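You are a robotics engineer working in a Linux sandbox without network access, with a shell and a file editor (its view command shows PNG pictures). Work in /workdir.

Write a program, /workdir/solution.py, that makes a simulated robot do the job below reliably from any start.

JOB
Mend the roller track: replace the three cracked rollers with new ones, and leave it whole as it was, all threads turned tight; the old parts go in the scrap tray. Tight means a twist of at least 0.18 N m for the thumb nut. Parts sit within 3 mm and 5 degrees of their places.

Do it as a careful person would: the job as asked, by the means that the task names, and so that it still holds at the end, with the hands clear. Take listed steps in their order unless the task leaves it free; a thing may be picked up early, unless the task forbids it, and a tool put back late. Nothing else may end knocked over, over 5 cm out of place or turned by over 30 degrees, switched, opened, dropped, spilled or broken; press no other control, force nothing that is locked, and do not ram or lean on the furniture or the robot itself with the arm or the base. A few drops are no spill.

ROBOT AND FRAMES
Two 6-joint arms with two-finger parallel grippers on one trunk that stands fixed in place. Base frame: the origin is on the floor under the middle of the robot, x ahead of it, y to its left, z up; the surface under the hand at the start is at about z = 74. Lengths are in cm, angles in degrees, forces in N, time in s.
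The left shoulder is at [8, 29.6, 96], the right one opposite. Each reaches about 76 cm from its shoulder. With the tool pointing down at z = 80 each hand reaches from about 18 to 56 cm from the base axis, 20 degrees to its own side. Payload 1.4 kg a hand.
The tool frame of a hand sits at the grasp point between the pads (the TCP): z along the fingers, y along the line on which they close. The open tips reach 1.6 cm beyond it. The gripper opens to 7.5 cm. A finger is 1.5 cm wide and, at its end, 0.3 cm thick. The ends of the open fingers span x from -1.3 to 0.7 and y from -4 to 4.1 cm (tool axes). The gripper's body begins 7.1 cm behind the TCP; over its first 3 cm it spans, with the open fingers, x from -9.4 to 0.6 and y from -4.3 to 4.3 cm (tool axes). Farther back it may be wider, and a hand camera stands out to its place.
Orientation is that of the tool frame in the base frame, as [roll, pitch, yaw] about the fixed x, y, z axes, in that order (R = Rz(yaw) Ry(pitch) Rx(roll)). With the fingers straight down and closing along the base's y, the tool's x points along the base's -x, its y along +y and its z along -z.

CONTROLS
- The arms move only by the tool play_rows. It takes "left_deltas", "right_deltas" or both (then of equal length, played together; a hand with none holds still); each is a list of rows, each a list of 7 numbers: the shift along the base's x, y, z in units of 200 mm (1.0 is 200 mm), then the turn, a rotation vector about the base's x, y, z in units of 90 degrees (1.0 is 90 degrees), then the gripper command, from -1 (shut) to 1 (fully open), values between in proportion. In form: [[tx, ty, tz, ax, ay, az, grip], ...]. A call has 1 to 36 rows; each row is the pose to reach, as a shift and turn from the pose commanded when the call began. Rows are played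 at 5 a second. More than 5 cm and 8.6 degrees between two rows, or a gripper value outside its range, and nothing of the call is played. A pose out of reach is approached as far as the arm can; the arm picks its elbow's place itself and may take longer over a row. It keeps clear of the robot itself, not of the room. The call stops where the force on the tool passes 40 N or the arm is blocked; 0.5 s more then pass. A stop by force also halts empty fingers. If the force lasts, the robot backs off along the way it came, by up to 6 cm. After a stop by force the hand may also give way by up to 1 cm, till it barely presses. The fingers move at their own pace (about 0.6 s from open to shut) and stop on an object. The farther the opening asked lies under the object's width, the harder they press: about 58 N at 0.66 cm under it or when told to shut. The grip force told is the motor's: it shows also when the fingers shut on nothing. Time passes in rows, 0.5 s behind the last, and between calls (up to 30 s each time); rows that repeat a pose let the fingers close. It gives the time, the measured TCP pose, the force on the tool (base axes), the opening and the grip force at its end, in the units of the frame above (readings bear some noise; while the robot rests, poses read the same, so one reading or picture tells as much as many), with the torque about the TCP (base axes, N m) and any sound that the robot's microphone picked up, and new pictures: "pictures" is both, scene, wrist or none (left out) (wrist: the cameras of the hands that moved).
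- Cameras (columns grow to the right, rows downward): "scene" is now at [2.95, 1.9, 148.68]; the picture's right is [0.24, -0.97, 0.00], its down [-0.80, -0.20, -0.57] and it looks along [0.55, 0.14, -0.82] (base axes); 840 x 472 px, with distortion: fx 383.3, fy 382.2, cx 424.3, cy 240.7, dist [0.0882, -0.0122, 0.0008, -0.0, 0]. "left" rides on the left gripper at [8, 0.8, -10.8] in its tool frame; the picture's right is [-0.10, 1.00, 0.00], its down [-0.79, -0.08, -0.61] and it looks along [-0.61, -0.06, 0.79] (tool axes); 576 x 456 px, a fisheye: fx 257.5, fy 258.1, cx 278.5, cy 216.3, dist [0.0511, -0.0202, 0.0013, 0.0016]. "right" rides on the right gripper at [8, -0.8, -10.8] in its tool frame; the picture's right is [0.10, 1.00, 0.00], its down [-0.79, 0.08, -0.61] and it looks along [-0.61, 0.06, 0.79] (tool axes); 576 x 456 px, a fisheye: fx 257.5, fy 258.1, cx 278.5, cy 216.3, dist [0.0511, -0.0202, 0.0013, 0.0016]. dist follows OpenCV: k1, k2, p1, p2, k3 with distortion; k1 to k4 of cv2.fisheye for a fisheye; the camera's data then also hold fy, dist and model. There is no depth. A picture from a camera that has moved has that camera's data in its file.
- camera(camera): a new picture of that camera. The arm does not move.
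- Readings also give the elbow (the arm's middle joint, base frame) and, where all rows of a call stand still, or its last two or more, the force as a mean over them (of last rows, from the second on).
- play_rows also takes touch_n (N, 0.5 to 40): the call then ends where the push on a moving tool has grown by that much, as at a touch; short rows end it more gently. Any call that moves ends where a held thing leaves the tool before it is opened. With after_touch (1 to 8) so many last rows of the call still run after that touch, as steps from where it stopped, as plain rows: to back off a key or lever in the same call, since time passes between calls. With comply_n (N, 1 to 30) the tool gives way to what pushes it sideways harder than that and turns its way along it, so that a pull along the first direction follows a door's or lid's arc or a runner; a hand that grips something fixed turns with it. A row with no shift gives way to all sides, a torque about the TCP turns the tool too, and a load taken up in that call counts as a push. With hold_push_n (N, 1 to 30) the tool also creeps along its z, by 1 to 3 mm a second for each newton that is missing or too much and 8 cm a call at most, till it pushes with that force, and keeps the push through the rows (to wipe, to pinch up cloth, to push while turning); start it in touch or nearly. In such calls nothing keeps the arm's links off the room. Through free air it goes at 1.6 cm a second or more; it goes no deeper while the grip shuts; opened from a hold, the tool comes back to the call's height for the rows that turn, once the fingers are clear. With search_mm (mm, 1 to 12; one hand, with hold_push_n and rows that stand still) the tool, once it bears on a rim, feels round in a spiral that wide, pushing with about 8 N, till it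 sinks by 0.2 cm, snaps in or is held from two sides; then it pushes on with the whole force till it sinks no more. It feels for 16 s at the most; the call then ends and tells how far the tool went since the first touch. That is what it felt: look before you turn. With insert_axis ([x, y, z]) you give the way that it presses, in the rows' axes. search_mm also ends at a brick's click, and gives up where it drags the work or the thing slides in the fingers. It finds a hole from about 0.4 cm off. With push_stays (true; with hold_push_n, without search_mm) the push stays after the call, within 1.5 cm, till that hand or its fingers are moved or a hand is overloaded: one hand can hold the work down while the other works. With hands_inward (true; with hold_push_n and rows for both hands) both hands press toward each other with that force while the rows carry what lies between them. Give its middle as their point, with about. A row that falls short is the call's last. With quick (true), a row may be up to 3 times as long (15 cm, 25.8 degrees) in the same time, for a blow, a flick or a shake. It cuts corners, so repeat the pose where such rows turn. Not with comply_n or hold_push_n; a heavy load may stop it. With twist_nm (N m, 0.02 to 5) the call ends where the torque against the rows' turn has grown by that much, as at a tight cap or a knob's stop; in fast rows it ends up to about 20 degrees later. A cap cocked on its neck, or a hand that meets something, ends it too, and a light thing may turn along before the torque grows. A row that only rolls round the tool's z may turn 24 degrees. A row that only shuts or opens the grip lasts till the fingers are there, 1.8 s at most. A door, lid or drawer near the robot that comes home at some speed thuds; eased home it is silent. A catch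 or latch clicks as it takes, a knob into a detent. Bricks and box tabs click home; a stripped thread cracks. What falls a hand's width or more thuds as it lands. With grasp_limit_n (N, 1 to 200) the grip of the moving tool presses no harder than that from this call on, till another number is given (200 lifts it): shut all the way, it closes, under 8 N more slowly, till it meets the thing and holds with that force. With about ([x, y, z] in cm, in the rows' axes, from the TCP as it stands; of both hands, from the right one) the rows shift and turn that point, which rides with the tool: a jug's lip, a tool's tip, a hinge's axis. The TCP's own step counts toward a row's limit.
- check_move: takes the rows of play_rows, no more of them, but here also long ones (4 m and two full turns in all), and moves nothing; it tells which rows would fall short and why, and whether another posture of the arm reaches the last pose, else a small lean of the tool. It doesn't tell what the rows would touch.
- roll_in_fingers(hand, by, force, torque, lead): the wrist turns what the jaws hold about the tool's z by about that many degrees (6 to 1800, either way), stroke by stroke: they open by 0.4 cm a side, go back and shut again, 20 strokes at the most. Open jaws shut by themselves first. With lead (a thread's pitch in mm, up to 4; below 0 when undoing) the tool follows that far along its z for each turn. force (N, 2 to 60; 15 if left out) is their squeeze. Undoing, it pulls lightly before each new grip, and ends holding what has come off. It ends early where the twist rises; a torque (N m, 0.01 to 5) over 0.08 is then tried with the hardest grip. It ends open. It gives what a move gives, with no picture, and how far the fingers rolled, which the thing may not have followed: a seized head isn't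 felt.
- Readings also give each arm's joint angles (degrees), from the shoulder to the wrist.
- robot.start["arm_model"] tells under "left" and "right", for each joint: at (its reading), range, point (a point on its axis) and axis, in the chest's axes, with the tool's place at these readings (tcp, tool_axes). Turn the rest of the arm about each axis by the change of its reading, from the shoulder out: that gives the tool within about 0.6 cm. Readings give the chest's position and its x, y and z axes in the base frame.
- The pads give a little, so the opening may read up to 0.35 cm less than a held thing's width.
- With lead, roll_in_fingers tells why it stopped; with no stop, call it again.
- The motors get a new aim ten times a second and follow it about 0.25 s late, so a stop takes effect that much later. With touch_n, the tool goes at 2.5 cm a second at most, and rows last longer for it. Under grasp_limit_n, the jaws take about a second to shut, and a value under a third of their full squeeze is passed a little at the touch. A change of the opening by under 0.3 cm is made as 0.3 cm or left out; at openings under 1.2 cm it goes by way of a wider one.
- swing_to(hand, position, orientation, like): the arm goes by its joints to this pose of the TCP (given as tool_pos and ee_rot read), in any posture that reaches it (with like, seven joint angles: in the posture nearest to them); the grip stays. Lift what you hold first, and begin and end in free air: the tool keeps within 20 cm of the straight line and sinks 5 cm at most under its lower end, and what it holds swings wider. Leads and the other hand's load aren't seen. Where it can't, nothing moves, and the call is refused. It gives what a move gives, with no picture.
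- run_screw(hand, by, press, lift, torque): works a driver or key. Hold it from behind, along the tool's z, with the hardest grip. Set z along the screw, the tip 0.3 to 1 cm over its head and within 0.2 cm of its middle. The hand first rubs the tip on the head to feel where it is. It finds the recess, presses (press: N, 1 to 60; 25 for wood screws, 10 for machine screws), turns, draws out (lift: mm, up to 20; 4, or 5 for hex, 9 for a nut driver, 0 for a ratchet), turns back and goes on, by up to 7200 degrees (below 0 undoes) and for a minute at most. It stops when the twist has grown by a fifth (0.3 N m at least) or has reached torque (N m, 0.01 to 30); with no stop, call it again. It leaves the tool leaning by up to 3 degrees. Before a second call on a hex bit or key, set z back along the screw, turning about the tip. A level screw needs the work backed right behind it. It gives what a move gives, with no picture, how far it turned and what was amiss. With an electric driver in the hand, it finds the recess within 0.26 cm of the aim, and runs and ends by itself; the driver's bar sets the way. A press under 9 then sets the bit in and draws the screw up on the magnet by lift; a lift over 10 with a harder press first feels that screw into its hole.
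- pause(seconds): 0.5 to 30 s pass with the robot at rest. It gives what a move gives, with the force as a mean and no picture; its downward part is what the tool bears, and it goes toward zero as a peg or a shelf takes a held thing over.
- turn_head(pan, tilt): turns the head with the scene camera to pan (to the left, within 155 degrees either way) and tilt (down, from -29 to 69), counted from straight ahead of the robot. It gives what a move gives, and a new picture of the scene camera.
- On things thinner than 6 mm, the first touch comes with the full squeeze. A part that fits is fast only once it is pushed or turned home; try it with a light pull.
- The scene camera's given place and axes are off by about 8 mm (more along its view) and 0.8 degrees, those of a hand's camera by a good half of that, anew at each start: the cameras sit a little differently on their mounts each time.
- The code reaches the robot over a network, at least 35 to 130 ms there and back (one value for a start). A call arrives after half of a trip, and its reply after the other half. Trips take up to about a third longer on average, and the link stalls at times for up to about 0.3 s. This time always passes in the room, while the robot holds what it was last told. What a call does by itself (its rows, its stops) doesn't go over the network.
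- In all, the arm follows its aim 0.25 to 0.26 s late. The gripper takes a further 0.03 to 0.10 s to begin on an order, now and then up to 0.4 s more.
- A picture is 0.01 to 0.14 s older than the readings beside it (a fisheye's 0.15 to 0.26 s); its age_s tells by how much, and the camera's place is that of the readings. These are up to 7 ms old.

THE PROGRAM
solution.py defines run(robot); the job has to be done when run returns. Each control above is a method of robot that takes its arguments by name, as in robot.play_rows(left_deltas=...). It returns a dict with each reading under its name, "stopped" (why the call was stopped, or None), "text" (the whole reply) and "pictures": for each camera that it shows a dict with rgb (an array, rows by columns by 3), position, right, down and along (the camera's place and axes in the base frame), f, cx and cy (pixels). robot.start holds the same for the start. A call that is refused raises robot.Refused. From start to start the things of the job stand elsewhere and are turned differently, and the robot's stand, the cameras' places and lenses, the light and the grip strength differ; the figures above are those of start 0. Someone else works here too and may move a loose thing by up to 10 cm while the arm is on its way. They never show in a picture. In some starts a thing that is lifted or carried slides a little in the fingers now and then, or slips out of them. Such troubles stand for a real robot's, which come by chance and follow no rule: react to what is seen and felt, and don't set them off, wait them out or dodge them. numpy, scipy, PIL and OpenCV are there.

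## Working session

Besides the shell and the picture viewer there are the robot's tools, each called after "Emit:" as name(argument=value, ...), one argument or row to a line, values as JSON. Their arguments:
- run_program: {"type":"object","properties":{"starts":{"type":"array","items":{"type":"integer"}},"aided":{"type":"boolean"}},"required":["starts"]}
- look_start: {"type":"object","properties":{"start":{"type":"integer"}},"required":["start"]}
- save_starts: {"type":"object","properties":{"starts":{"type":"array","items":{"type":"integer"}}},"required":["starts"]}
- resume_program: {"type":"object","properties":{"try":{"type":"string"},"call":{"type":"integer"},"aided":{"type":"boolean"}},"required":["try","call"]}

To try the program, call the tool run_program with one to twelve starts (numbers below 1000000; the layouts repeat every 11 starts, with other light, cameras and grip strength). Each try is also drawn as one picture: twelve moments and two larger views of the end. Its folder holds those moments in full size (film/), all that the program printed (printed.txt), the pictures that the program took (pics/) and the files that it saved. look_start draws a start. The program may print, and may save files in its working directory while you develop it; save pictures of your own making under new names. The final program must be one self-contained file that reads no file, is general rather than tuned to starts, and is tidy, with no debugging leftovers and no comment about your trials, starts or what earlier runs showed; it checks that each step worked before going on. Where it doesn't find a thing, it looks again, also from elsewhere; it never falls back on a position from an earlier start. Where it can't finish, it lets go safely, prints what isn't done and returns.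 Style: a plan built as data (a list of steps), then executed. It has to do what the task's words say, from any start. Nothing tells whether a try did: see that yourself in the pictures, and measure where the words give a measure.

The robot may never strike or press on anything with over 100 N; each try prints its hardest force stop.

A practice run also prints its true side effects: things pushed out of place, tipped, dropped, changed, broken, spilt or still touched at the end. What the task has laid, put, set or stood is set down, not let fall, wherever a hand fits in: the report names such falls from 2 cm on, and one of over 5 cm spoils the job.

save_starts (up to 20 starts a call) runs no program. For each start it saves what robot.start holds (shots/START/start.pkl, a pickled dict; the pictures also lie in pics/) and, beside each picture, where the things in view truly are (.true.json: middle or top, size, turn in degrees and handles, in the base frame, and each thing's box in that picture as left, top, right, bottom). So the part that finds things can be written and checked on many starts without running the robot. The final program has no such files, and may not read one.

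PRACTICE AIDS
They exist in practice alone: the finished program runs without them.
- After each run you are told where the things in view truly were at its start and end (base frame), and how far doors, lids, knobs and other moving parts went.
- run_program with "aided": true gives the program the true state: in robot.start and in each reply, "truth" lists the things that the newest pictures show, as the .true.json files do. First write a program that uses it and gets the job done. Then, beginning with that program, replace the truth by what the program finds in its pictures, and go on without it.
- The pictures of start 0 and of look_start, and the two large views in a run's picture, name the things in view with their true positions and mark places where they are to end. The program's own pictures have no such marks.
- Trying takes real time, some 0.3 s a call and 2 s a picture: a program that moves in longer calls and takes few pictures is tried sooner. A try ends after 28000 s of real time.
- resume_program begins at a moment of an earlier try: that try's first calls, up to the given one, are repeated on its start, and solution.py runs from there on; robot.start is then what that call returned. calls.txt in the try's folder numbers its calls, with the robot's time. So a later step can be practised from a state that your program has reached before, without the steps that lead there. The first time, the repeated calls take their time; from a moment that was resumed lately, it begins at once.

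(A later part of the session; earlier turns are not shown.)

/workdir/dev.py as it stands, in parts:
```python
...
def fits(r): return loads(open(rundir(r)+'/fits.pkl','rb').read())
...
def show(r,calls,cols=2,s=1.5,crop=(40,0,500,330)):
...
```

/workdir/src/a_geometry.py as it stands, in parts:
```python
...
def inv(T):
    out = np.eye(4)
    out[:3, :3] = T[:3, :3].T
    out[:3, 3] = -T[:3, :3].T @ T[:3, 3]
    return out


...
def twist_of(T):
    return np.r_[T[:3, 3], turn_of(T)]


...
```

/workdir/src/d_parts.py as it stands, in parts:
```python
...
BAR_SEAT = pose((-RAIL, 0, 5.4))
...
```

```bash
cd /workdir; cat runs/020_start0/log.txt | cut -c1-220
```

```text
[5 12s] track in scene (0.8151038036520833, 556)
[7 19s] sighting 0.93 [54.91 11.52 74.86 -2.51 -2.93  6.1 ]
[9 23s] sighting 0.92 [54.62 12.65 74.78  0.29 -0.43  7.19]
[11 28s] sighting 0.96 [53.64 11.55 74.7  -1.22  0.26  7.3 ]
[13 34s] sighting 0.89 [54.28 11.19 74.27 -3.93  0.37  5.82]
[15 42s] sighting 0.9 [54.95 12.42 74.79  1.3  -4.07  5.6 ]
[15 42s] survey [ 0.02  0.14  0.12 -0.27  0.26  1.41] [54.77 11.56 74.68 -1.98 -2.63  4.82] ['pale', 'blue', 'pale', 'blue', 'blue', 'pale', 'blue', 'blue', 'blue'] [array([47.3, 35.6, 76.4]), array([44.9, 40.1, 76.4]), 
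[15 42s] STEP take off the near thumb nut
[23 52s] take thumb nut [-0.05 -0.11  0.04 -0.16 -0.23  0.09]
[91 247s] nut bias 14 [-0.01 -0.01 -0.  ]
[92 248s] pull 0.09 [ 1.   0.1 -3.1]
[98 262s] nut bias 15 [-0.06 -0.03 -0.  ]
[99 264s] pull 0.12 [-2.1  0.9 -5.9]
[105 278s] nut bias 16 [-0.05 -0.06 -0.  ]
[106 279s] pull 0.42 [ 0.4  0.4 -1.3]
[115 296s] nut bias 17 [ 0.05 -0.02  0.  ]
[116 297s] pull 0.43 [ 0.6 -0.1 -1.3]
[122 311s] nut bias 18 [-0.01 -0.03 -0.  ]
[123 312s] pull 1.02 [ 0.8 -0.1 -0.6]
[130 330s] lowered thumb nut [ 0.1   0.05  0.09 -0.09  0.13  0.13] [1.4 0.1 0.5]
[133 332s] STEP take off the near guide bar
[135 336s] sits guide bar 0.0 0.93 117 0.49
[145 349s] take guide bar [-0.02  0.03  0.05  0.13 -0.34  0.01]
[151 358s] bar bias [-0.19  0.09 -0.06] 1.25
[157 370s] lowered guide bar [ 0.28 -0.29  0.17 -1.03 -0.41 -0.04] [0.6 0.  0.6]
[160 372s] STEP scrap cracked roller 1
[162 379s] sits cracked roller 13.0 0.94 102 0.07
[174 396s] take cracked roller [ 0.08  0.02  0.03 -0.03  0.07  0.01]
[178 401s] draw [ 9.   12.97  3.97] [-0.1  0.1 -0.4]
[180 405s] draw [ 8.62 12.97  4.15] [-0.1  0.2 -1.3]
[182 408s] draw [ 7.88 13.03  3.78] [-0.8 -0.1 -0.1]
[184 411s] draw [ 6.4  13.01  3.52] [-0.4  0.3 -1.2]
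[188 419s] spot scrap tray [(0.87, 153, array([ 52.9, -15. ,  77.7]))] 2
[188 419s] lane -3.5 3 [ 52.92 -15.03  77.7   -0.17  -2.13  -0.7 ]
[192 429s] lowered cracked roller [-0.21  0.23 -0.27  0.63  0.18 -0.23] [-1.3  1.5  0.2]
[194 432s] STEP fit a sound roller as number 1
[196 439s] spot sound roller [(0.89, 215, array([46.6, 37.3, 77. ]))] 14
[209 460s] take sound roller [-0.03 -0.09 -0.14  0.04  0.14  0.  ]
[213 463s] slid sound roller [ 0.1  -0.02  0.12 -0.2  -0.01  0.03]
[220 476s] before [ 7.25 12.91  4.61] [ 0.06  8.11 -0.16]
[223 482s] pushed [ 8.8  12.99  4.15] [ 0.2  0.6 -1. ]
[225 485s] down [ 9.21 12.81  4.03] [-0.33  8.24 -0.17] [-1.4  0.1  1.7]
[227 488s] down [ 9.2  12.97  3.99] [-0.15  4.48  0.07] [-0.4  0.2  0.6]
[229 492s] down [ 9.3  13.02  4.22] [-0.25 -0.92 -0.04] [0.1 0.1 0.9]
[233 498s] sits sound roller 13.0 0.91 104 0.4
[233 498s] STEP scrap cracked roller 3
[235 501s] sits cracked roller 2.6 0.89 101 0.11
[245 515s] take cracked roller [-0.1   0.05 -0.03  0.03  0.    0.28]
[249 520s] draw [9.07 2.6  4.06] [ 0.6  0.3 -1.1]
[251 524s] draw [8.57 2.56 3.95] [-0.9 -0.3 -0.6]
[253 526s] draw [7.66 2.81 3.62] [ 1.1 -0.5 -1.2]
[255 530s] draw [6.4  2.75 3.84] [ 0.3 -0.9 -0.5]
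[259 537s] spot scrap tray [(0.59, 165, array([ 53.1, -15. ,  77.8]))] 1
[259 537s] lane -0.3 3 [ 53.05 -15.02  77.77  -0.63  -2.18  -0.66]
[263 546s] lowered cracked roller [-0.16  0.45 -0.25  0.73  0.   -0.2 ] [ 0.5 -0.2 -0.2]
[265 549s] STEP fit a sound roller as number 3
[267 556s] spot sound roller [(0.82, 200, array([44.4, 42.3, 77.1]))] 8
[279 575s] take sound roller [-0.    0.04  0.01 -0.1   0.06 -0.1 ]
[283 578s] slid sound roller [-0.04 -0.01  0.    0.02  0.26 -0.09]
[289 590s] before [7.18 2.66 4.49] [0.09 8.38 0.07]
[292 596s] pushed [8.52 2.56 4.13] [-0.5  0.1 -1.4]
[294 599s] down [9.11 2.48 4.  ] [ 0.08  8.3  -0.36] [-4.2  0.3  0.7]
[296 602s] down [9.24 2.46 4.03] [ 0.08  4.05 -0.26] [ 0.2 -0.8 -0.6]
[298 606s] down [9.33 2.54 4.23] [-0.17 -0.88 -0.11] [0.6 0.  0.8]
[302 612s] sits sound roller 2.6 0.88 100 0.29
[302 612s] STEP scrap cracked roller 6
[304 616s] sits cracked roller -13.0 0.8 88 0.23
[315 633s] take cracked roller [0.01 0.07 0.   0.34 0.1  0.11]
[319 638s] draw [  9.09 -12.97   3.95] [ 0.  -0.3 -0.4]
[321 642s] draw [  8.71 -12.9    3.96] [ 1.2 -1.1  0.1]
[323 645s] draw [  8.06 -12.99   3.96] [ 1.3 -0.8 -0.3]
[325 648s] draw [  6.86 -12.94   3.97] [ 0.6 -1.2 -1. ]
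[329 654s] spot scrap tray [(0.6, 166, array([ 53.1, -15. ,  77.8]))] 1
[329 654s] lane 3.1 3 [ 53.11 -14.98  77.77  -1.04  -2.21  -0.69]
[333 665s] lowered cracked roller [-0.24  0.33 -0.29  0.78  0.68  0.02] [ 0.7 -2.1 -1.1]
[335 667s] STEP fit a sound roller as number 6
[337 675s] spot sound roller [(0.87, 209, array([44.4, 42.6, 77. ]))] 6
[347 690s] take sound roller [-0.01 -0.03 -0.1  -0.06 -0.02  0.03]
[351 692s] slid sound roller [ 0.04 -0.01  0.09 -0.   -0.04 -0.1 ]
[358 709s] before [  7.11 -12.82   4.31] [0.08 8.17 0.19]
[361 715s] pushed [  8.4  -13.04   4.15] [-0.6  0.1 -1.3]
[363 718s] down [  8.98 -13.05   4.04] [ 0.33  8.63 -0.17] [-1.3  0.4 -1.4]
[365 722s] down [  9.16 -13.04   3.99] [ 0.4   4.25 -0.13] [-2.2  0.5 -0.8]
[367 726s] down [  9.33 -12.94   4.12] [-0.18 -0.55  0.07] [-0.1  0.1 -0.4]
[371 731s] sits sound roller -13.0 0.91 104 0.18
[371 731s] STEP check the rollers
[373 736s] sits sound roller 7.8 0.89 100 0.19
[373 736s] sits sound roller 13.0 0.87 85 0.39
[373 736s] sits sound roller 2.6 0.86 82 0.2
[375 740s] sits sound roller -2.6 0.88 88 0.12
[375 740s] sits sound roller -7.8 0.87 98 0.09
[375 740s] sits sound roller -13.0 0.92 92 0.23
[375 740s] STEP put the guide bar back
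[377 746s] spot guide bar [(0.99, 258, array([33.5,  9.2, 74.9]))] 1
[388 763s] take guide bar [ 0.02  0.07 -0.07  0.09 -0.1  -0.09]
[392 766s] slid guide bar [ 0.21 -0.02  0.15 -0.35  0.45  0.05]
[400 786s] bar rubbed [-0.11  0.01  2.67] [-0.3  0.3 -0.5]
[402 789s] bar pressed [-0.2   0.01  2.55  0.96  2.69  0.11] [ 1.1 -1.3  0. ]
[410 808s] bar rubbed [-0.22 -0.04  2.46] [-0.4 -0.7  0.1]
[412 811s] bar pressed [-0.19  0.18  2.53  0.25  0.64  0.07] [-1.8  0.9  1.6]
[420 830s] bar rubbed [-0.41  0.03  2.31] [-2.5  0.3 -0.5]
[422 833s] bar pressed [-0.41  0.07  2.52  0.73  2.19  0.18] [ 0.7  0.1 -0.7]
[430 852s] bar rubbed [-0.14  0.28  2.51] [ 0.2 -0.5 -0.3]
[432 855s] bar pressed [-0.3   0.35  2.15 -0.46 -1.05 -0.27] [-1.1  0.1 -0.5]
[452 889s] bar down -1.5 [ 0.27 -0.06  1.27 -0.73 -0.2  -0.48] [-1.5 -0.9  5.5]
[453 891s] TROUBLE put the guide bar back the guide bar does not go down [('seat_bar', 1343)]
[457 899s] track in scene (0.9642389025752138, 761)
[461 913s] lowered guide bar [ 0.22 -0.61  0.14 -1.65 -0.33 -0.32] [-0.5  0.7  1.1]
[466 922s] sits sound roller 7.8 0.89 93 0.19
[466 922s] sits sound roller 13.0 0.94 107 0.44
[466 922s] sits sound roller 2.6 0.88 91 0.24
[468 926s] sits sound roller -2.6 0.89 89 0.14
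[468 926s] sits sound roller -7.8 0.89 98 0.12
[468 926s] sits sound roller -13.0 0.91 83 0.15
[468 926s] STEP check the rollers
[470 930s] sits sound roller 7.8 0.9 90 0.2
[470 930s] sits sound roller 13.0 0.92 104 0.4
[470 930s] sits sound roller 2.6 0.77 79 0.21
[472 934s] sits sound roller -2.6 0.91 92 0.2
[472 934s] sits sound roller -7.8 0.91 100 0.33
[472 934s] sits sound roller -13.0 0.88 87 0.31
[472 934s] STEP put the guide bar back
[474 941s] spot guide bar [(0.97, 254, array([34.9,  9.1, 75. ]))] 1
[478 945s] TROUBLE put the guide bar back the guide bar is not where it was [('seat_bar', 1319), ('take', 981), ('steer', 917), ('<lambda>', 981), ('see', 802)]
[483 956s] track in scene (0.9601641381738397, 757)
[485 962s] sits sound roller 7.8 0.9 101 0.17
[485 962s] sits sound roller 13.0 0.95 93 0.39
[485 962s] sits sound roller 2.6 0.88 89 0.22
[487 966s] sits sound roller -2.6 0.9 90 0.09
[487 966s] sits sound roller -7.8 0.91 103 0.15
[487 966s] sits sound roller -13.0 0.9 88 0.21
[487 966s] STEP check the rollers
[489 970s] sits sound roller 7.8 0.91 101 0.25
[489 970s] sits sound roller 13.0 0.88 83 0.34
[489 970s] sits sound roller 2.6 0.89 86 0.22
[491 974s] sits sound roller -2.6 0.93 95 0.21
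[491 974s] sits sound roller -7.8 0.88 100 0.11
[491 974s] sits sound roller -13.0 0.93 93 0.21
[491 974s] STEP put the guide bar back
[493 981s] spot guide bar [(0.58, 146, array([32.5,  8.8, 73.7]))] 2
[505 999s] take guide bar [ 0.05  0.03 -0.05 -0.17  0.1  -0.05]
[509 1002s] slid guide bar [0.02 0.   0.1  0.06 0.09 0.08]
[517 1023s] bar rubbed [-0.22  0.04  2.31] [ 0.9 -0.5 -0.3]
[519 1026s] bar pressed [ 0.04 -0.15  2.36  0.7   2.3   0.54] [-0.2  0.1 -1.1]
[523 1033s] bar down 0 [ 0.12 -0.07 -0.11  0.58 -0.29 -0.07] [ 1.  -1.1  0.6]
[527 1039s] sits guide bar 0.0 0.95 121 0.46
[527 1039s] STEP start the thumb nut
[529 1042s] spot thumb nut [(0.6, 53, array([39.8, 10.2, 74.8]))] 3
[537 1053s] take thumb nut [-0.01 -0.05  0.05 -0.25 -0.05 -0.08]
[541 1057s] slid thumb nut [-0.11 -0.01 -0.06 -0.03 -0.36  0.08]
[550 1083s] nut rubbed [-0.14  0.05  0.6 ] [-2.   0.8 -1.2]
[551 1088s] nut turned [-0.08  0.14  0.37] [-0.4 -0.8  1.7]
[552 1089s] pull 0.1 [-5.1  3.  -8.2]
[553 1090s] STEP tighten the thumb nut
[615 1278s]   !! ['stopped in row 17 (left hand): the torque grew by the amount asked; the commanded pose is now the measured one']
[637 1309s] twists [ 0.04  0.    0.    0.   -0.01  0.01  0.08  0.01 -0.03 -0.02  0.04  0.    0.03  0.03  0.03]
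[646 1338s]   !! ['stopped in row 20 (left hand): the torque grew by the amount asked; the commanded pose is now the measured one']
[660 1360s] twists [0.2  0.31 0.29 0.28 0.31 0.4  0.46]
[660 1360s] tight after 15 0.03
[662 1363s] STEP look the track over and clear the hand
[664 1367s] sits guide bar 0.0 1.0 150 0.45
[665 1373s] DONE
```

View /workdir/runs/020_start0/film.png

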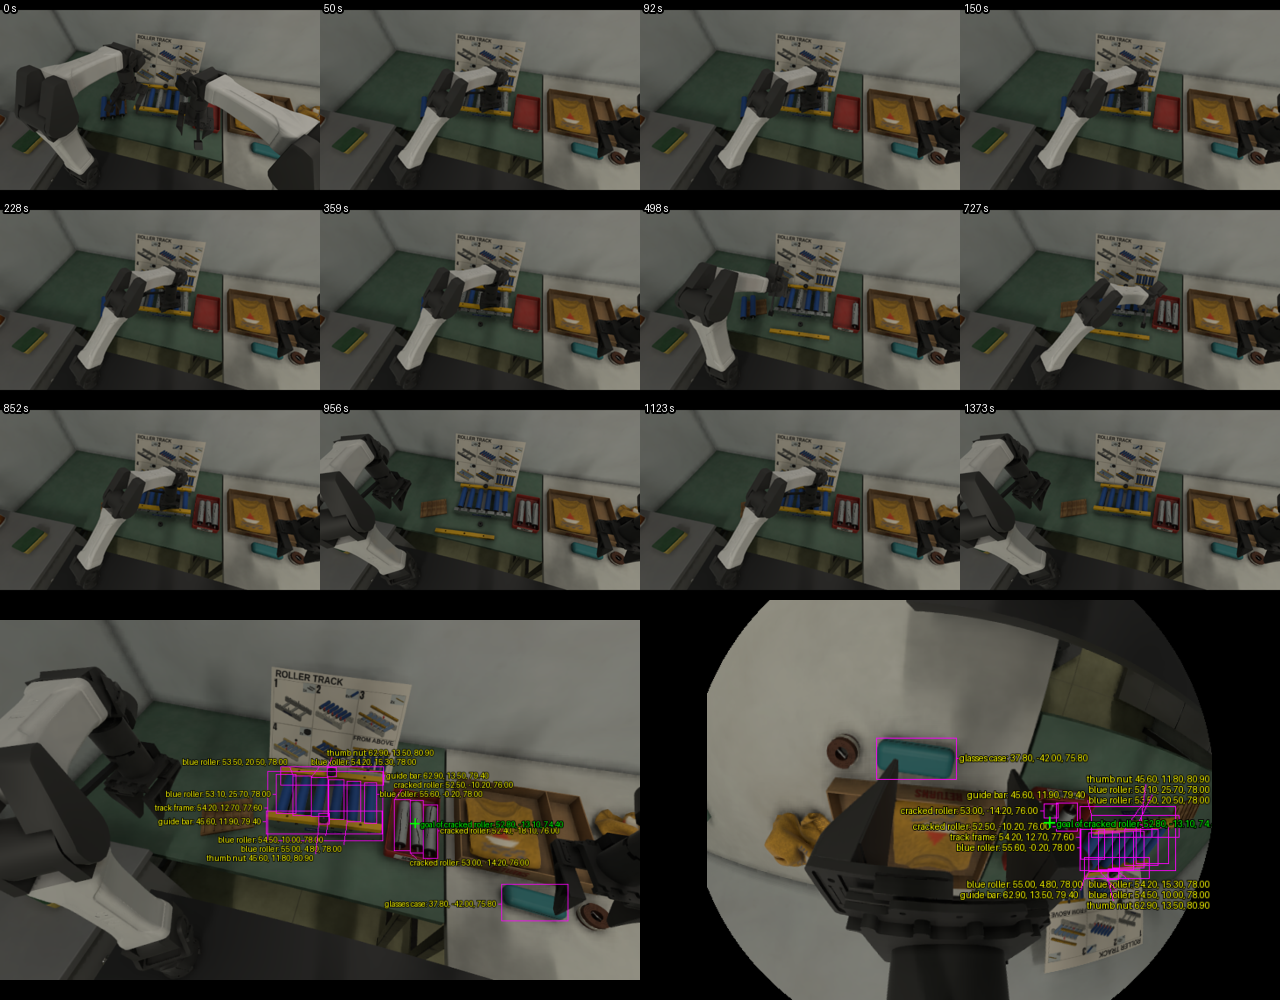

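```bash
cd /workdir; cat runs/020_start1/log.txt | cut -c1-180 | grep -v -E "draw|sits"; echo; cat runs/020_start2/log.txt | cut -c1-180 | grep -v -E "draw|sits"
```

```text
[5 12s] track in scene (0.8028396575229177, 548)
[7 18s] sighting 0.95 [55.02 19.13 73.57 -0.74  1.53  4.19]
[9 22s] sighting 0.94 [55.64 19.18 73.7  -0.13 -0.29  3.95]
[11 27s] sighting 0.94 [55.57 19.37 73.77  0.11 -0.19  4.19]
[13 32s] sighting 0.9 [55.22 19.29 73.74  0.56  1.09  4.15]
[15 41s] sighting 0.93 [55.3  19.16 73.85 -1.37  0.38  4.07]
[15 41s] survey [-0.16  0.04 -0.27 -0.46 -0.6   0.09] [55.33 19.25 73.97 -0.36  0.86  4.07] ['pale', 'blue', 'pale', 'blue', 'blue', 'pale', 'blue', 'blue', 'blue'] [array([48.8, 4
[15 41s] STEP take off the near thumb nut
[21 49s] take thumb nut [ 0.04 -0.03 -0.11 -0.02  0.08 -0.05]
[85 232s] nut bias 14 [ 0.01 -0.02 -0.  ]
[86 233s] pull 0.07 [ 3.6 -0.8 -5.1]
[92 247s] nut bias 15 [ 0.01 -0.04 -0.  ]
[93 248s] pull 0.08 [ 2.2 -1.4 -4.7]
[99 262s] nut bias 16 [ 0.04 -0.01 -0.  ]
[100 263s] pull 0.67 [-0.4  0.2 -1.3]
[107 280s] lowered thumb nut [-0.06  0.05  0.03 -0.13  0.1   0.12] [-0.7 -0.2  2.5]
[110 282s] STEP take off the near guide bar
[118 293s] take guide bar [ 0.01  0.04  0.04 -0.05 -0.22  0.03]
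[124 301s] bar bias [-0.08 -0.12  0.06] 1.71
[130 313s] lowered guide bar [-0.07 -0.06  0.14 -0.36  0.24  0.23] [0.  0.6 2.5]
[133 316s] STEP scrap cracked roller 1
[141 330s] take cracked roller [ 0.02 -0.03 -0.09 -0.02 -0.01 -0.03]
[155 352s] spot scrap tray [(0.87, 150, array([58.3, -8.1, 76.3]))] 1
[155 352s] lane -3.5 3 [58.34 -8.13 76.27 -0.04  0.56 -0.14]
[159 362s] lowered cracked roller [-0.06  0.12 -0.12  0.19  0.08 -0.24] [-0.5  1.1 -0.8]
[161 364s] STEP fit a sound roller as number 1
[163 372s] spot sound roller [(0.92, 195, array([48.6, 41.3, 76.3]))] 1
[169 379s] take sound roller [-0.02  0.02 -0.    0.08  0.24 -0.07]
[173 382s] slid sound roller [-0.   -0.01 -0.01 -0.05  0.34  0.03]
[180 395s] before [ 7.29 12.94  4.57] [0.15 8.21 0.08]
[183 400s] pushed [ 8.47 13.    4.1 ] [-0.1  0.7 -1.2]
[185 404s] down [ 9.01 12.99  3.97] [-0.24  8.35  0.01] [-0.8  0.1 -1.3]
[187 407s] down [ 9.1  12.97  3.97] [ 0.02  4.16 -0.1 ] [-0.4  0.  -0.8]
[189 410s] down [ 9.04 12.98  4.26] [-0.07 -0.92 -0.14] [-0.9  0.2  1.3]
[193 415s] STEP scrap cracked roller 3
[201 426s] take cracked roller [ 0.07 -0.03 -0.01  0.17  0.1   0.22]
[215 447s] spot scrap tray [(0.84, 151, array([58.3, -8.2, 76.3]))] 1
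[215 447s] lane -0.3 3 [58.31 -8.21 76.26 -0.18  0.59 -0.19]
[219 455s] lane 3.1 3 [58.31 -8.21 76.26 -0.18  0.59 -0.19]
[223 464s] lowered cracked roller [-0.24  0.09 -0.19 -0.03  0.24 -0.06] [-0.4 -0.1 -0.3]
[225 467s] STEP fit a sound roller as number 3
[227 474s] spot sound roller [(0.91, 204, array([49.1, 46.4, 76.3]))] 1
[235 485s] take sound roller [-0.09  0.07 -0.02  0.22  0.13  0.04]
[239 488s] slid sound roller [ 0.05 -0.02 -0.04 -0.3   0.27 -0.17]
[246 502s] before [7.19 2.71 4.57] [-0.1   8.23  0.03]
[249 507s] pushed [8.58 2.45 4.09] [-0.1 -0.4 -1. ]
[251 510s] down [9.06 2.45 3.97] [ 0.04  8.26 -0.19] [-1.1 -0.5 -0.2]
[253 514s] down [9.16 2.51 3.97] [ 0.06  3.96 -0.16] [-0.8 -0.1 -0.4]
[255 517s] down [9.12 2.59 4.14] [-0.22 -0.76 -0.18] [ 0.8 -0.4  0.6]
[259 522s] STEP scrap cracked roller 6
[272 542s] take cracked roller [ 0.09  0.05 -0.09  0.01 -0.12  0.04]
[286 562s] spot scrap tray [(0.83, 149, array([58.4, -7.7, 76.3]))] 1
[286 562s] lane -0.3 3 [58.37 -7.72 76.32 -0.29  0.52 -1.29]
[290 571s] lowered cracked roller [-0.3   0.15 -0.27  0.55  0.35 -0.34] [-1.2  0.1  0.2]
[292 573s] STEP fit a sound roller as number 6
[295 582s] spot sound roller [(0.94, 195, array([49.5, 51.6, 76.4]))] 1
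[303 592s] take sound roller [ 0.03  0.06  0.11  0.04 -0.15  0.15]
[307 596s] slid sound roller [-0.13 -0.01 -0.07 -0.34 -0.07 -0.21]
[313 609s] before [  7.16 -12.98   4.5 ] [-0.1   8.25  0.07]
[316 614s] pushed [  8.54 -13.07   4.04] [ 0.2  0.6 -0.5]
[318 617s] down [  8.95 -13.21   3.98] [ 0.06  8.36 -0.35] [-0.5 -0.3 -0.9]
[320 621s] down [  9.14 -13.03   3.96] [-0.02  4.12 -0.17] [ 0.5 -0.1 -0.4]
[322 624s] down [  9.05 -12.96   4.17] [-0.44 -0.7  -0.02] [-0.1 -0.1  0.6]
[326 630s] STEP check the rollers
[330 638s] STEP put the guide bar back
[332 644s] spot guide bar [(1.0, 240, array([33.6, 17.4, 74.9]))] 1
[338 652s] take guide bar [-0.   -0.05 -0.02 -0.28  0.03  0.03]
[342 654s] slid guide bar [-0.03  0.02  0.01 -0.04 -0.4  -0.06]
[349 672s] bar rubbed [-0.04  0.02  2.38] [-0.1 -0.5 -0.1]
[351 675s] bar pressed [-0.    0.05  1.94  0.05  0.2  -0.04] [ 0.2  0.2 -1.8]
[355 681s] bar down 0 [ 0.1  -0.84  0.18 -0.46 -0.57 -0.23] [ 0.  -0.8  1.3]
[359 686s] STEP start the thumb nut
[361 690s] spot thumb nut [(0.66, 54, array([39.6, 18.2, 74.8]))] 3
[369 701s] take thumb nut [-0.06  0.05  0.07 -0.09 -0.05  0.08]
[373 704s] slid thumb nut [ 0.03 -0.   -0.06 -0.14  0.01  0.02]
[382 729s] nut rubbed [-0.03  0.05  0.66] [-0.7  0.1  0. ]
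[383 734s] nut turned [-0.04 -0.22  0.57] [-2.7  0.6  1.5]
[384 734s] pull 0.13 [-5.1  2.1 -8.7]
[385 735s] STEP tighten the thumb nut
[392 752s]   !! ['stopped in row 19 (left hand): the torque grew by the amount asked; the commanded pose is now the measured one']
[411 779s] twists [-0.01  0.03 -0.03  0.   -0.06  0.05  0.02  0.01  0.04  0.   -0.03  0.02 -0.02  0.02  0.02]
[429 826s]   !! ['stopped in row 5 (left hand): the torque grew by the amount asked; the commanded pose is now the measured one']
[448 849s] twists [0.04 0.09 0.05 0.02 0.04 0.06 0.02 0.01 0.02 0.03 0.   0.03 0.04 0.03 0.04]
[494 989s]   !! ['stopped in row 20 (left hand): the torque grew by the amount asked; the commanded pose is now the measured one']
[512 1014s] twists [0.16 0.26 0.23 0.24 0.27 0.16 0.15 0.16 0.28 0.39 0.43]
[512 1014s] tight after 15 0.05
[514 1017s] STEP look the track over and clear the hand
[517 1027s] DONE

[5 12s] track in scene (0.8230848580455764, 566)
[7 19s] sighting 0.96 [52.94 13.15 73.34 -1.82  2.87  8.25]
[9 23s] sighting 0.93 [53.62 13.84 73.45  0.62 -0.75  8.09]
[11 27s] sighting 0.98 [54.22 14.34 73.78  1.4  -0.02  8.38]
[13 33s] sighting 0.9 [52.96 13.67 73.62  0.76  2.99  8.47]
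[15 41s] sighting 0.93 [53.7  12.98 73.7  -4.35  1.03  8.54]
[15 41s] survey [-0.22 -0.1  -0.31 -1.13 -1.02 -2.33] [53.4  13.74 73.84 -1.2   1.91 10.66] ['pale', 'blue', 'pale', 'blue', 'blue', 'pale', 'blue', 'blue', 'blue'] [array([50.9, 4
[15 41s] STEP take off the near thumb nut
[26 57s] take thumb nut [ 0.05 -0.06 -0.03 -0.09  0.08  0.05]
[88 239s] nut bias 14 [0.15 0.22 0.  ]
[89 240s] pull 0.05 [ 1.2  0.3 -7.8]
[95 254s] nut bias 15 [0.16 0.25 0.  ]
[96 255s] pull 0.56 [ 2.  -0.2 -0.6]
[103 272s] lowered thumb nut [-0.12 -0.03 -0.24  0.02  0.18 -0.16] [-0.5 -0.7 -0.2]
[106 274s] STEP take off the near guide bar
[119 294s] take guide bar [-0.06  0.07 -0.1   0.02  0.08  0.05]
[125 302s] bar bias [-0.   -0.04  0.04] 1.91
[131 314s] lowered guide bar [ 0.2  -0.47  0.14 -1.38 -0.59  0.13] [-0.3 -0.2  1.7]
[134 316s] STEP scrap cracked roller 1
[144 333s] take cracked roller [ 0.   -0.07  0.01 -0.03 -0.01 -0.  ]
[158 355s] spot scrap tray [(0.59, 113, array([ 53.4, -12.8,  76.1]))] 3
[158 355s] lane -3.5 3 [ 53.33 -12.78  76.06   0.06   1.42  -0.42]
[162 366s] lowered cracked roller [-0.18  0.07 -0.16  0.14  0.2  -0.17] [-0.2  0.   0.7]
[164 368s] STEP fit a sound roller as number 1
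[167 377s] spot sound roller [(0.84, 205, array([52.2, 40.3, 76.8]))] 13
[175 389s] take sound roller [ 0.04 -0.07  0.01 -0.06  0.01 -0.04]
[179 391s] slid sound roller [-0.09 -0.01  0.06  0.06 -0.12  0.11]
[185 402s] before [ 7.17 12.92  4.61] [-0.06  8.18 -0.05]
[188 408s] pushed [ 8.45 12.97  4.08] [-0.5  0.2 -0.7]
[190 411s] down [ 9.02 12.87  3.94] [ 0.06  8.46 -0.27] [-1.8 -1.3  0.4]
[192 414s] down [ 9.12 12.98  3.98] [-0.25  4.31  0.07] [ 0.8 -0.2 -0.9]
[194 418s] down [ 9.26 12.94  4.16] [-0.36 -0.86 -0.07] [ 0.1 -0.4 -0.1]
[198 423s] STEP scrap cracked roller 3
[206 434s] take cracked roller [ 0.05 -0.06 -0.01  0.26 -0.02  0.23]
[220 455s] spot scrap tray [(0.78, 154, array([ 53.4, -12.8,  76.1]))] 1
[220 455s] lane -0.3 3 [ 53.37 -12.77  76.06   0.01   1.67  -0.42]
[224 462s] lane 3.1 3 [ 53.37 -12.77  76.06   0.01   1.67  -0.42]
[228 472s] lowered cracked roller [-0.24  0.   -0.17 -0.02  0.19 -0.24] [-2.2  1.  -0.4]
[230 475s] STEP fit a sound roller as number 3
[232 482s] spot sound roller [(0.85, 206, array([54.9, 44.8, 76.8]))] 1
[240 493s] take sound roller [ 0.02  0.01  0.07 -0.1  -0.06  0.14]
[244 496s] slid sound roller [-0.08 -0.01 -0.04 -0.08 -0.09 -0.18]
[251 510s] before [7.13 2.7  4.51] [0.06 8.29 0.17]
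[254 516s] pushed [8.65 2.52 4.08] [ 0.2 -0.7 -1.2]
[256 519s] down [9.02 2.45 3.97] [ 0.1   8.21 -0.21] [-1.3  0.1  0.1]
[258 522s] down [9.13 2.48 3.98] [-0.25  4.28 -0.17] [ 0.1 -0.6 -0.5]
[260 526s] down [9.32 2.57 4.18] [-0.32 -0.86 -0.01] [-1.8  0.1 -1.5]
[264 531s] STEP scrap cracked roller 6
[272 542s] take cracked roller [ 0.01  0.02  0.06 -0.3   0.14 -0.06]
[286 563s] spot scrap tray [(0.84, 161, array([ 53.3, -12.3,  76. ]))] 1
[286 563s] lane -0.3 3 [ 53.32 -12.32  76.     0.11   1.65  -1.6 ]
[290 572s] lowered cracked roller [-0.1   0.22 -0.17  0.58  0.31 -0.18] [ 0.4 -1.4  1.4]
[292 574s] STEP fit a sound roller as number 6
[295 584s] spot sound roller [(0.84, 203, array([57.5, 49.3, 77. ]))] 1
[305 597s] take sound roller [ 0.04 -0.09  0.04  0.    0.07 -0.08]
[309 600s] slid sound roller [-0.1  -0.01  0.06  0.1   0.03  0.19]
[316 616s] before [  7.19 -13.03   4.47] [-0.02  8.44 -0.1 ]
[319 622s] pushed [  8.69 -13.09   4.08] [ 0.2  0.2 -0.8]
[321 624s] down [  8.93 -13.19   3.98] [ 0.16  8.4  -0.33] [ 2.  -1.3 -0.3]
[323 628s] down [  8.95 -13.25   3.99] [-0.18  4.32 -0.41] [-1.4 -0.3 -0.8]
[325 632s] down [  9.27 -12.97   4.23] [-0.81 -0.92 -0.06] [ 0.3 -1.   0. ]
[329 637s] STEP check the rollers
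[333 645s] STEP put the guide bar back
[335 651s] spot guide bar [(1.0, 255, array([32.5,  8.9, 74.9]))] 1
[343 662s] take guide bar [-0.07 -0.05  0.08 -0.03 -0.03 -0.08]
[347 665s] slid guide bar [-0.03  0.03 -0.06 -0.01 -0.1   0.18]
[355 685s] bar rubbed [ 0.11 -0.13  2.91] [ 0.5 -1.4  0.8]
[357 687s] bar pressed [ 0.12 -0.19  2.93 -0.38 -0.49 -0.41] [ 1.1 -0.4  2. ]
[362 701s] bar rubbed [-0.03  0.05  2.87] [-0.9  0.4  0. ]
[364 703s] bar pressed [ 0.06  0.04  2.88 -0.26  0.02 -0.2 ] [ 0.6 -1.5  3.4]
[369 716s] bar rubbed [-0.25 -0.06  2.87] [ 0.6 -0.3  0.5]
[371 719s] bar pressed [-0.4  -0.08  2.94 -0.13 -0.2   0.01] [-0.7 -0.3  1.7]
[379 738s] bar rubbed [0.05 0.22 2.52] [-0.1 -0.1 -1.1]
[381 740s] bar pressed [-0.03  0.28  2.08 -0.1   0.8  -0.1 ] [ 0.7 -0.2 -1. ]
[385 747s] bar down 0 [ 0.11 -0.87  0.34 -1.9  -0.5  -0.14] [-0.4  0.3  1.7]
[389 752s] STEP start the thumb nut
[391 756s] spot thumb nut [(0.66, 52, array([37.9, 10.8, 74.5]))] 3
[401 769s] take thumb nut [-0.07 -0.07 -0.07 -0.09 -0.06  0.23]
[405 772s] slid thumb nut [-0.06  0.01  0.07 -0.05 -0.1  -0.23]
[413 795s] nut rubbed [0.18 0.22 1.28] [0.3 0.2 0.9]
[414 800s] nut turned [ 0.13 -0.01  0.63] [-1.5 -1.8  2. ]
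[415 800s] pull 0.1 [-6.7  0.6 -6.2]
[416 801s] STEP tighten the thumb nut
[421 812s]   !! ['stopped in row 4 (left hand): the torque grew by the amount asked; the commanded pose is now the measured one']
[440 836s] twists [ 0.07  0.05  0.06 -0.01 -0.01 -0.01  0.    0.04  0.04  0.04  0.02  0.02  0.    0.    0.01]
[495 994s]   !! ['stopped in row 5 (left hand): the torque grew by the amount asked; the commanded pose is now the measured one']
[517 1023s] twists [ 0.03  0.02  0.04  0.06  0.06  0.05  0.06  0.01  0.03  0.04  0.04 -0.01  0.05  0.08  0.04]
[522 1031s]   !! ['stopped in row 5 (left hand): the torque grew by the amount asked; the commanded pose is now the measured one']
[541 1055s] twists [0.   0.07 0.02 0.04 0.02 0.03 0.03 0.04 0.03 0.01 0.04 0.01 0.02 0.04 0.05]
[549 1068s]   !! ['stopped in row 3 (left hand): the torque grew by the amount asked; the commanded pose is now the measured one']
[568 1091s] twists [-0.01  0.01  0.05  0.06  0.04  0.05  0.04  0.03  0.02  0.01  0.03  0.06  0.06  0.02  0.02]
[573 1098s]   !! ['stopped in row 3 (left hand): the torque grew by the amount asked; the commanded pose is now the measured one']
[595 1127s] twists [-0.01  0.02  0.03 -0.03  0.04 -0.01  0.05  0.03  0.    0.04  0.01  0.06  0.03  0.01  0.02]
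[600 1135s]   !! ['stopped in row 5 (left hand): the torque grew by the amount asked; the commanded pose is now the measured one']
[622 1164s] twists [ 0.    0.03  0.02  0.    0.06  0.08  0.03  0.06  0.03  0.07  0.04  0.    0.05 -0.02 -0.06]
[627 1175s]   !! ['stopped in row 16 (left hand): the torque grew by the amount asked; the commanded pose is now the measured one']
[649 1206s] twists [ 0.   -0.03  0.    0.   -0.03  0.05  0.    0.02  0.02  0.02  0.03  0.04  0.08 -0.03 -0.02]
[656 1216s]   !! ['stopped in row 4 (left hand): the torque grew by the amount asked; the commanded pose is now the measured one']
[675 1240s] twists [0.08 0.08 0.04 0.06 0.07 0.07 0.09 0.11 0.18 0.15 0.22 0.46 0.3  0.36 0.39]
[675 1240s] tight after 19 0.12
[677 1242s] STEP look the track over and clear the hand
[680 1252s] DONE
```

```bash
cd /workdir; python -c "
from dev import *
show('020_start0',[402,432,452,474,478,493],2,1.3)"
```

```text
(no output)
```

View /workdir/tmp/a.png

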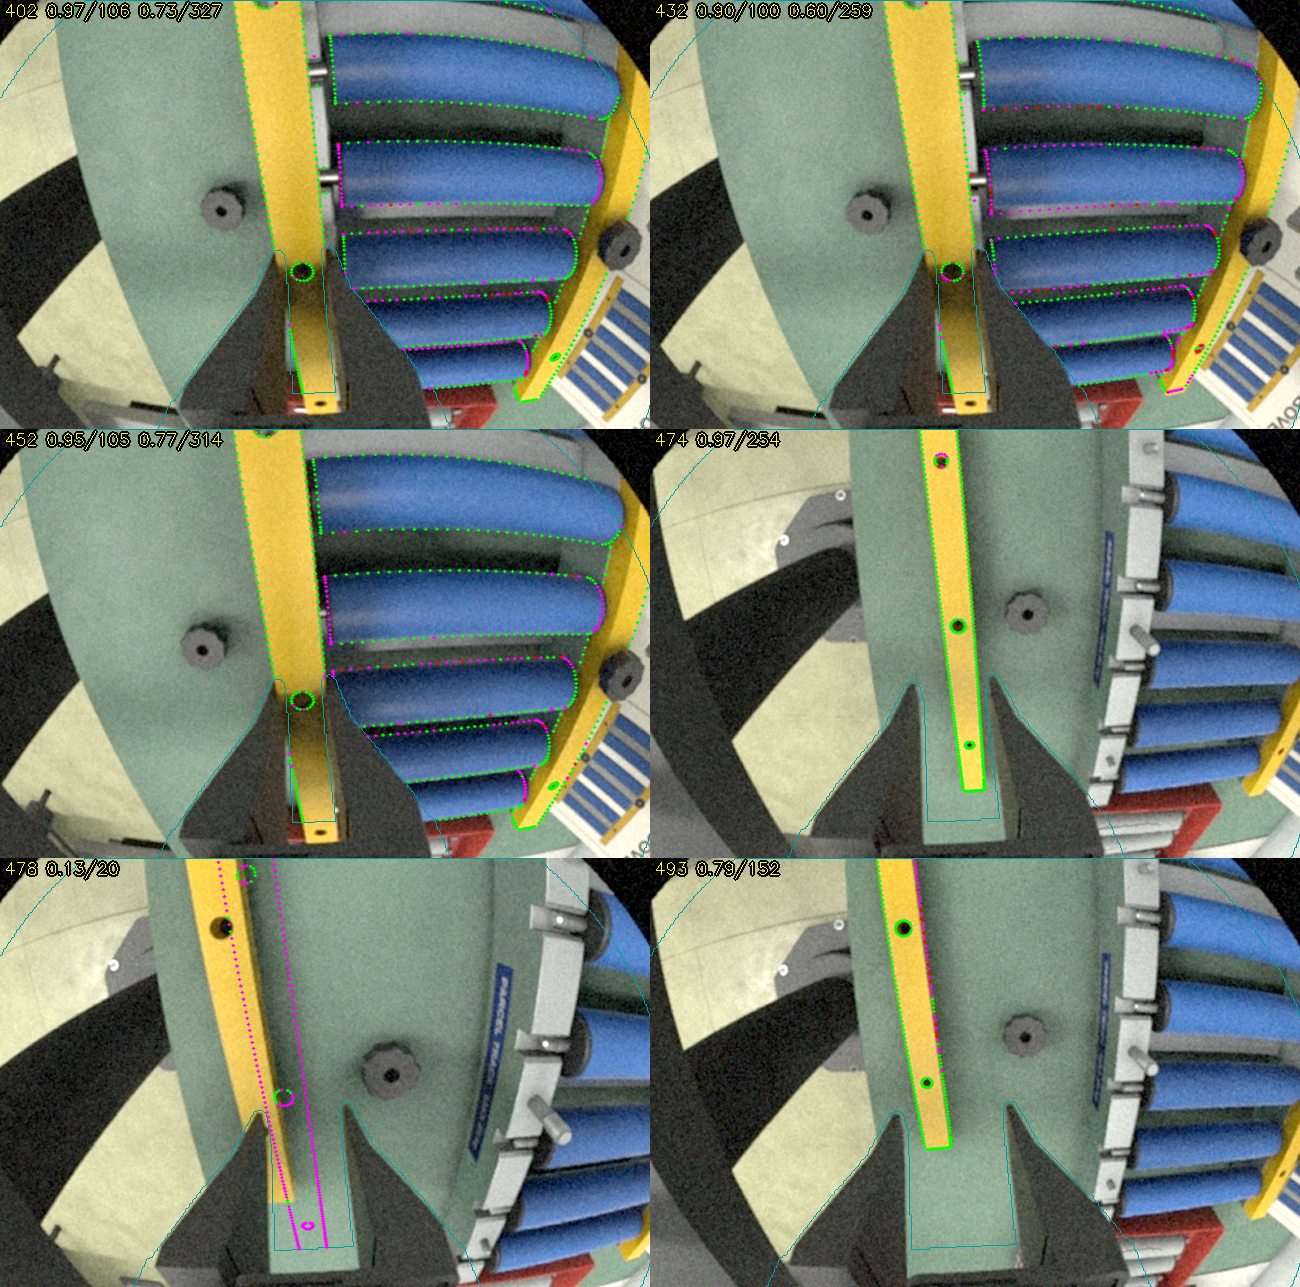

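```bash
cd /workdir; cat > tb.py <<'E'
from dev import *
r=sys.argv[1]; a,b=int(sys.argv[2]),int(sys.argv[3])
F,C=fits(r); C={c[0]:c for c in C}
for c in sorted({f['call'] for f in F if a<=f['call']<=b}):
    fs=[f for f in F if f['call']==c]
    held=[f for f in fs if len(f['shapes'])<6]; tr=[f for f in fs if len(f['shapes'])>=6]
    if held and tr:
        h=max(held,key=lambda f:f['share']); t=max(tr,key=lambda f:f['share'])
        ref=BAR_SEAT if len(h['shapes'])==4 else np.eye(4)
        print(c,twist_of(inv(ref)@inv(t['T'])@h['T']),round(h['share'],2),round(t['share'],2),'track',twist_of(t['T']),C[c][2]['left_force'])
E
python tb.py 020_start0 140 152; python tb.py 020_start0 392 453; python tb.py 020_start0 509 524; echo; python tb.py 020_start2 118 126;  python tb.py 020_start2 347 386
```

```text
Traceback (most recent call last):
  File "/workdir/tb.py", line 10, in <module>
    print(c,twist_of(inv(ref)@inv(t['T'])@h['T']),round(h['share'],2),round(t['share'],2),'track',twist_of(t['T']),C[c][2]['left_force'])
                                                                                                                   ~~~~~~~^^^^^^^^^^^^^^
KeyError: 'left_force'
Traceback (most recent call last):
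  File "/workdir/tb.py", line 10, in <module>
    print(c,twist_of(inv(ref)@inv(t['T'])@h['T']),round(h['share'],2),round(t['share'],2),'track',twist_of(t['T']),C[c][2]['left_force'])
                                                                                                                   ~~~~~~~^^^^^^^^^^^^^^
KeyError: 'left_force'
Traceback (most recent call last):
  File "/workdir/tb.py", line 10, in <module>
    print(c,twist_of(inv(ref)@inv(t['T'])@h['T']),round(h['share'],2),round(t['share'],2),'track',twist_of(t['T']),C[c][2]['left_force'])
                                                                                                                   ~~~~~~~^^^^^^^^^^^^^^
KeyError: 'left_force'
Traceback (most recent call last):
  File "/workdir/tb.py", line 10, in <module>
    print(c,twist_of(inv(ref)@inv(t['T'])@h['T']),round(h['share'],2),round(t['share'],2),'track',twist_of(t['T']),C[c][2]['left_force'])
                                                                                                                   ~~~~~~~^^^^^^^^^^^^^^
KeyError: 'left_force'
Traceback (most recent call last):
  File "/workdir/tb.py", line 10, in <module>
    print(c,twist_of(inv(ref)@inv(t['T'])@h['T']),round(h['share'],2),round(t['share'],2),'track',twist_of(t['T']),C[c][2]['left_force'])
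                                                                                                                   ~~~~~~~^^^^^^^^^^^^^^
KeyError: 'left_force'
```

```bash
cd /workdir; sed -i "s/C\[c\]\[2\]\['left_force'\]/C[c-1][2].get('left_force')/" tb.py; python tb.py 020_start0 140 152; python tb.py 020_start0 392 453; python tb.py 020_start0 509 524; echo; python tb.py 020_start2 118 126;  python tb.py 020_start2 347 386
```

```text
147 [-0.01  0.17 -0.06 -0.34  0.01  0.02] 0.72 0.73 track [54.56 11.73 74.57 -2.06 -2.66  4.87] [-1.3, 0.4, -0.2]
149 [-0.11 -0.14  0.46  0.02 -0.12 -0.01] 0.74 0.75 track [54.47 11.66 74.67 -1.92 -2.31  4.83] [0.4, 0.7, -1.1]
151 [-0.19  0.09  1.25 -0.27 -1.38 -0.36] 0.94 0.62 track [54.36 11.66 74.87 -1.34 -0.65  5.05] [0.2, -0.2, -1.2]
394 [-0.27 -0.17  3.2  -1.06 -1.68  0.1 ] 0.94 0.61 track [54.5  11.66 74.86 -1.44 -0.77  4.91] [0.2, -0.4, -0.8]
396 [-0.28 -0.02  3.25 -0.26  0.19 -0.15] 0.95 0.62 track [54.48 11.72 74.82 -1.54 -0.76  4.89] [-0.1, 0.3, 0.5]
398 [-0.28  0.1   3.17 -0.32 -0.15 -0.07] 0.97 0.6 track [54.5  11.71 74.85 -1.42 -0.68  5.05] [0.7, 0.0, -0.6]
402 [-0.38  0.1   2.49  0.96  2.69  0.11] 0.97 0.73 track [54.57 11.7  74.58 -2.02 -2.37  4.78] [1.1, -1.3, 0.0]
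404 [-0.47  0.2   3.   -0.84 -1.43 -0.23] 0.97 0.61 track [54.5  11.69 74.9  -1.46 -0.84  4.94] [-0.2, 0.4, -1.1]
406 [-0.12 -0.05  3.2   0.22 -0.18 -0.22] 0.96 0.64 track [54.48 11.74 74.79 -1.48 -0.81  4.88] [-1.0, 0.0, -1.4]
408 [-0.05 -0.01  3.45  0.67  1.49  0.06] 0.93 0.74 track [54.65 11.78 74.64 -2.03 -2.21  4.8 ] [0.3, -0.6, -0.7]
412 [-0.38  0.27  2.47  0.26  0.64  0.07] 0.97 0.79 track [54.61 11.73 74.56 -2.1  -2.29  4.93] [-1.8, 0.9, 1.6]
414 [-0.32  0.24  3.34  0.14  0.27  0.29] 0.91 0.77 track [54.72 11.65 74.73 -2.11 -2.58  4.82] [2.5, -1.8, -0.2]
416 [-0.58  0.02  2.5  -0.85 -1.44 -0.13] 0.97 0.61 track [54.47 11.81 74.88 -1.33 -0.82  4.92] [-0.1, 0.0, -0.6]
418 [-0.33  0.07  3.45 -0.09 -0.27 -0.09] 0.91 0.63 track [54.52 11.75 74.81 -1.45 -0.83  4.93] [-1.1, 1.2, -1.3]
422 [-0.6   0.15  2.46  0.73  2.19  0.18] 0.94 0.73 track [54.52 11.67 74.59 -2.01 -2.28  4.8 ] [0.7, 0.1, -0.7]
424 [-0.62  0.03  3.01 -0.53 -1.35 -0.02] 0.92 0.61 track [54.44 11.67 74.86 -1.41 -0.89  4.82] [0.1, 0.5, -0.6]
426 [-0.27  0.2   3.05  0.05  0.02 -0.34] 0.97 0.6 track [54.51 11.76 74.81 -1.4  -0.83  4.99] [0.0, 0.2, -0.3]
428 [-0.14  0.37  3.51  0.46  1.42  0.23] 0.91 0.77 track [54.66 11.66 74.63 -1.93 -2.39  4.85] [0.4, -0.4, -0.6]
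432 [-0.49  0.43  2.09 -0.46 -1.05 -0.27] 0.9 0.6 track [54.49 11.79 74.74 -1.3  -0.87  5.28] [-1.1, 0.1, -0.5]
434 [-0.23  0.17  2.44  1.24  1.2   0.47] 0.97 0.75 track [54.66 11.76 74.51 -2.15 -2.37  4.89] [-1.4, -0.4, 2.7]
436 [-0.22  0.2   2.47  0.28 -0.19  0.06] 0.91 0.78 track [54.7  11.72 74.58 -2.17 -2.6   4.94] [-0.7, 0.0, 2.4]
438 [-0.2   0.19  2.43 -0.14 -0.68  0.86] 0.94 0.79 track [54.69 11.73 74.51 -2.14 -2.44  4.89] [-1.3, 0.7, 4.3]
440 [-0.3   0.26  2.04 -0.43 -2.15  0.6 ] 0.92 0.62 track [54.66 11.71 74.73 -1.6  -0.76  4.99] [0.6, -0.1, 1.3]
442 [-0.03  0.15  2.45  1.18  1.03 -0.38] 0.94 0.76 track [54.66 11.7  74.48 -2.19 -2.44  4.85] [-0.8, 1.0, 2.7]
444 [-0.01  0.15  2.45  0.34 -0.52 -0.7 ] 0.9 0.77 track [54.65 11.6  74.58 -2.24 -2.57  4.7 ] [1.2, 0.4, 2.6]
446 [-0.03  0.15  2.43 -0.26 -1.24  1.42] 0.84 0.77 track [54.62 11.6  74.52 -2.22 -2.39  4.83] [-1.1, 0.9, 5.1]
448 [-0.09 -0.02  1.86 -0.18  0.13  1.51] 0.89 0.76 track [54.63 11.73 74.61 -2.11 -2.57  4.83] [0.1, -0.5, -1.0]
450 [-0.08 -0.06  1.08  0.51 -1.38 -1.35] 0.93 0.76 track [54.74 11.76 74.6  -2.49 -1.95  4.53] [0.6, -1.1, 2.1]
452 [ 0.08  0.02  1.21 -0.73 -0.19 -0.48] 0.95 0.77 track [54.68 11.79 74.46 -2.22 -2.65  4.96] [-1.5, -0.9, 5.5]
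511 [-0.45 -0.28  3.39 -0.17  0.66  0.17] 0.97 0.76 track [54.71 11.69 74.69 -2.05 -2.48  4.89] [-0.6, -0.7, -0.9]
513 [-0.06  0.02  3.23  0.07 -0.36 -0.1 ] 0.94 0.75 track [54.69 11.67 74.67 -2.03 -2.47  4.83] [0.1, -0.2, -0.2]
515 [-0.42  0.2   2.91 -0.75 -1.92 -0.14] 0.88 0.62 track [54.74 11.58 74.82 -1.46 -0.78  4.95] [2.2, -1.0, -1.9]
519 [-0.15 -0.07  2.3   0.7   2.3   0.54] 0.9 0.77 track [54.53 11.65 74.58 -2.02 -2.29  4.7 ] [-0.2, 0.1, -1.1]
521 [-0.13 -0.01  0.45 -0.06 -0.1   0.01] 0.78 0.74 track [54.52 11.68 74.63 -2.06 -2.56  4.81] [1.1, -0.4, -1.3]
523 [-0.07  0.02 -0.17  0.58 -0.29 -0.07] 0.8 0.71 track [54.54 11.74 74.55 -2.24 -2.8   4.91] [1.0, -1.1, 0.6]

121 [ 0.01 -0.    0.04  0.26  0.01  0.03] 0.72 0.89 track [53.59 13.71 73.72 -2.96  2.08 10.94] [0.3, 0.3, 0.6]
123 [ 0.01  0.11  1.04 -2.1   2.77 -0.31] 0.71 0.61 track [53.68 13.91 73.83 -0.61 -0.05 11.19] [-0.3, 0.7, -1.3]
125 [-0.   -0.04  1.91  0.2   0.25  0.27] 0.93 0.69 track [53.6  13.81 73.67 -1.08  0.11 11.13] [-1.2, 0.1, -1.1]
349 [ 0.14  0.52  3.64  0.78  2.26 -1.75] 0.88 0.71 track [53.37 13.7  73.88 -1.25 -0.01 11.94] [1.1, -0.2, -1.2]
351 [ 0.19 -0.06  3.43 -0.29  0.08  0.08] 0.86 0.68 track [53.3  13.65 73.87 -1.08 -0.11 11.97] [0.2, -1.1, -0.5]
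353 [ 0.03 -0.11  3.31  0.19 -0.24  0.13] 0.82 0.69 track [53.31 13.68 73.84 -1.1  -0.1  11.97] [-0.3, -0.6, -0.9]
357 [ 0.12 -0.24  2.97 -0.38 -0.49 -0.41] 0.87 0.66 track [53.24 13.76 73.8  -0.96 -0.12 12.06] [1.1, -0.4, 2.0]
359 [-0.06 -0.1   3.56  0.19  0.07 -0.09] 0.85 0.69 track [53.31 13.69 73.84 -1.05 -0.09 12.03] [-1.2, -0.7, -1.0]
361 [-0.04 -0.1   3.19  0.19 -0.12 -0.13] 0.86 0.68 track [53.33 13.73 73.84 -1.02 -0.1  11.95] [-0.4, 1.2, -1.1]
364 [ 0.05 -0.01  2.92 -0.26  0.02 -0.2 ] 0.82 0.66 track [53.26 13.78 73.83 -0.91 -0.11 12.21] [0.6, -1.5, 3.4]
366 [ 0.02 -0.03  3.6   0.07 -0.01  0.28] 0.85 0.68 track [53.32 13.7  73.82 -1.08 -0.11 12.04] [0.0, 0.1, -0.3]
368 [-0.22  0.02  3.19 -0.04 -0.02  0.07] 0.89 0.68 track [53.32 13.76 73.85 -1.   -0.08 12.03] [0.4, 0.3, -1.1]
371 [-0.41 -0.13  2.98 -0.13 -0.2   0.01] 0.8 0.64 track [53.41 13.78 73.72 -0.96  0.12 11.87] [-0.7, -0.3, 1.7]
373 [-0.04 -0.02  3.54  0.08  0.13 -0.2 ] 0.82 0.7 track [53.29 13.72 73.84 -0.98 -0.11 11.99] [-1.0, -0.4, -0.7]
375 [-0.09  0.1   3.2  -0.2   0.01  0.04] 0.87 0.68 track [53.31 13.8  73.8  -1.04 -0.07 12.06] [-1.8, 0.9, -0.6]
377 [-0.31  0.07  3.23  0.28 -0.83  0.82] 0.83 0.75 track [53.57 13.64 73.75 -1.59  0.61 11.27] [0.7, -0.5, -0.8]
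381 [-0.03  0.24  2.12 -0.1   0.8  -0.1 ] 0.92 0.68 track [53.63 13.8  73.79 -1.07  0.26 11.27] [0.7, -0.2, -1.0]
383 [-0.04 -0.52  0.83 -0.17  0.22  0.01] 0.69 0.61 track [53.7  13.88 73.78 -0.73  0.07 11.26] [0.6, -0.1, -1.1]
385 [ 0.1  -0.91  0.38 -1.9  -0.5  -0.14] 0.64 0.62 track [53.7  13.85 73.75 -0.75  0.21 11.13] [-0.4, 0.3, 1.7]
```

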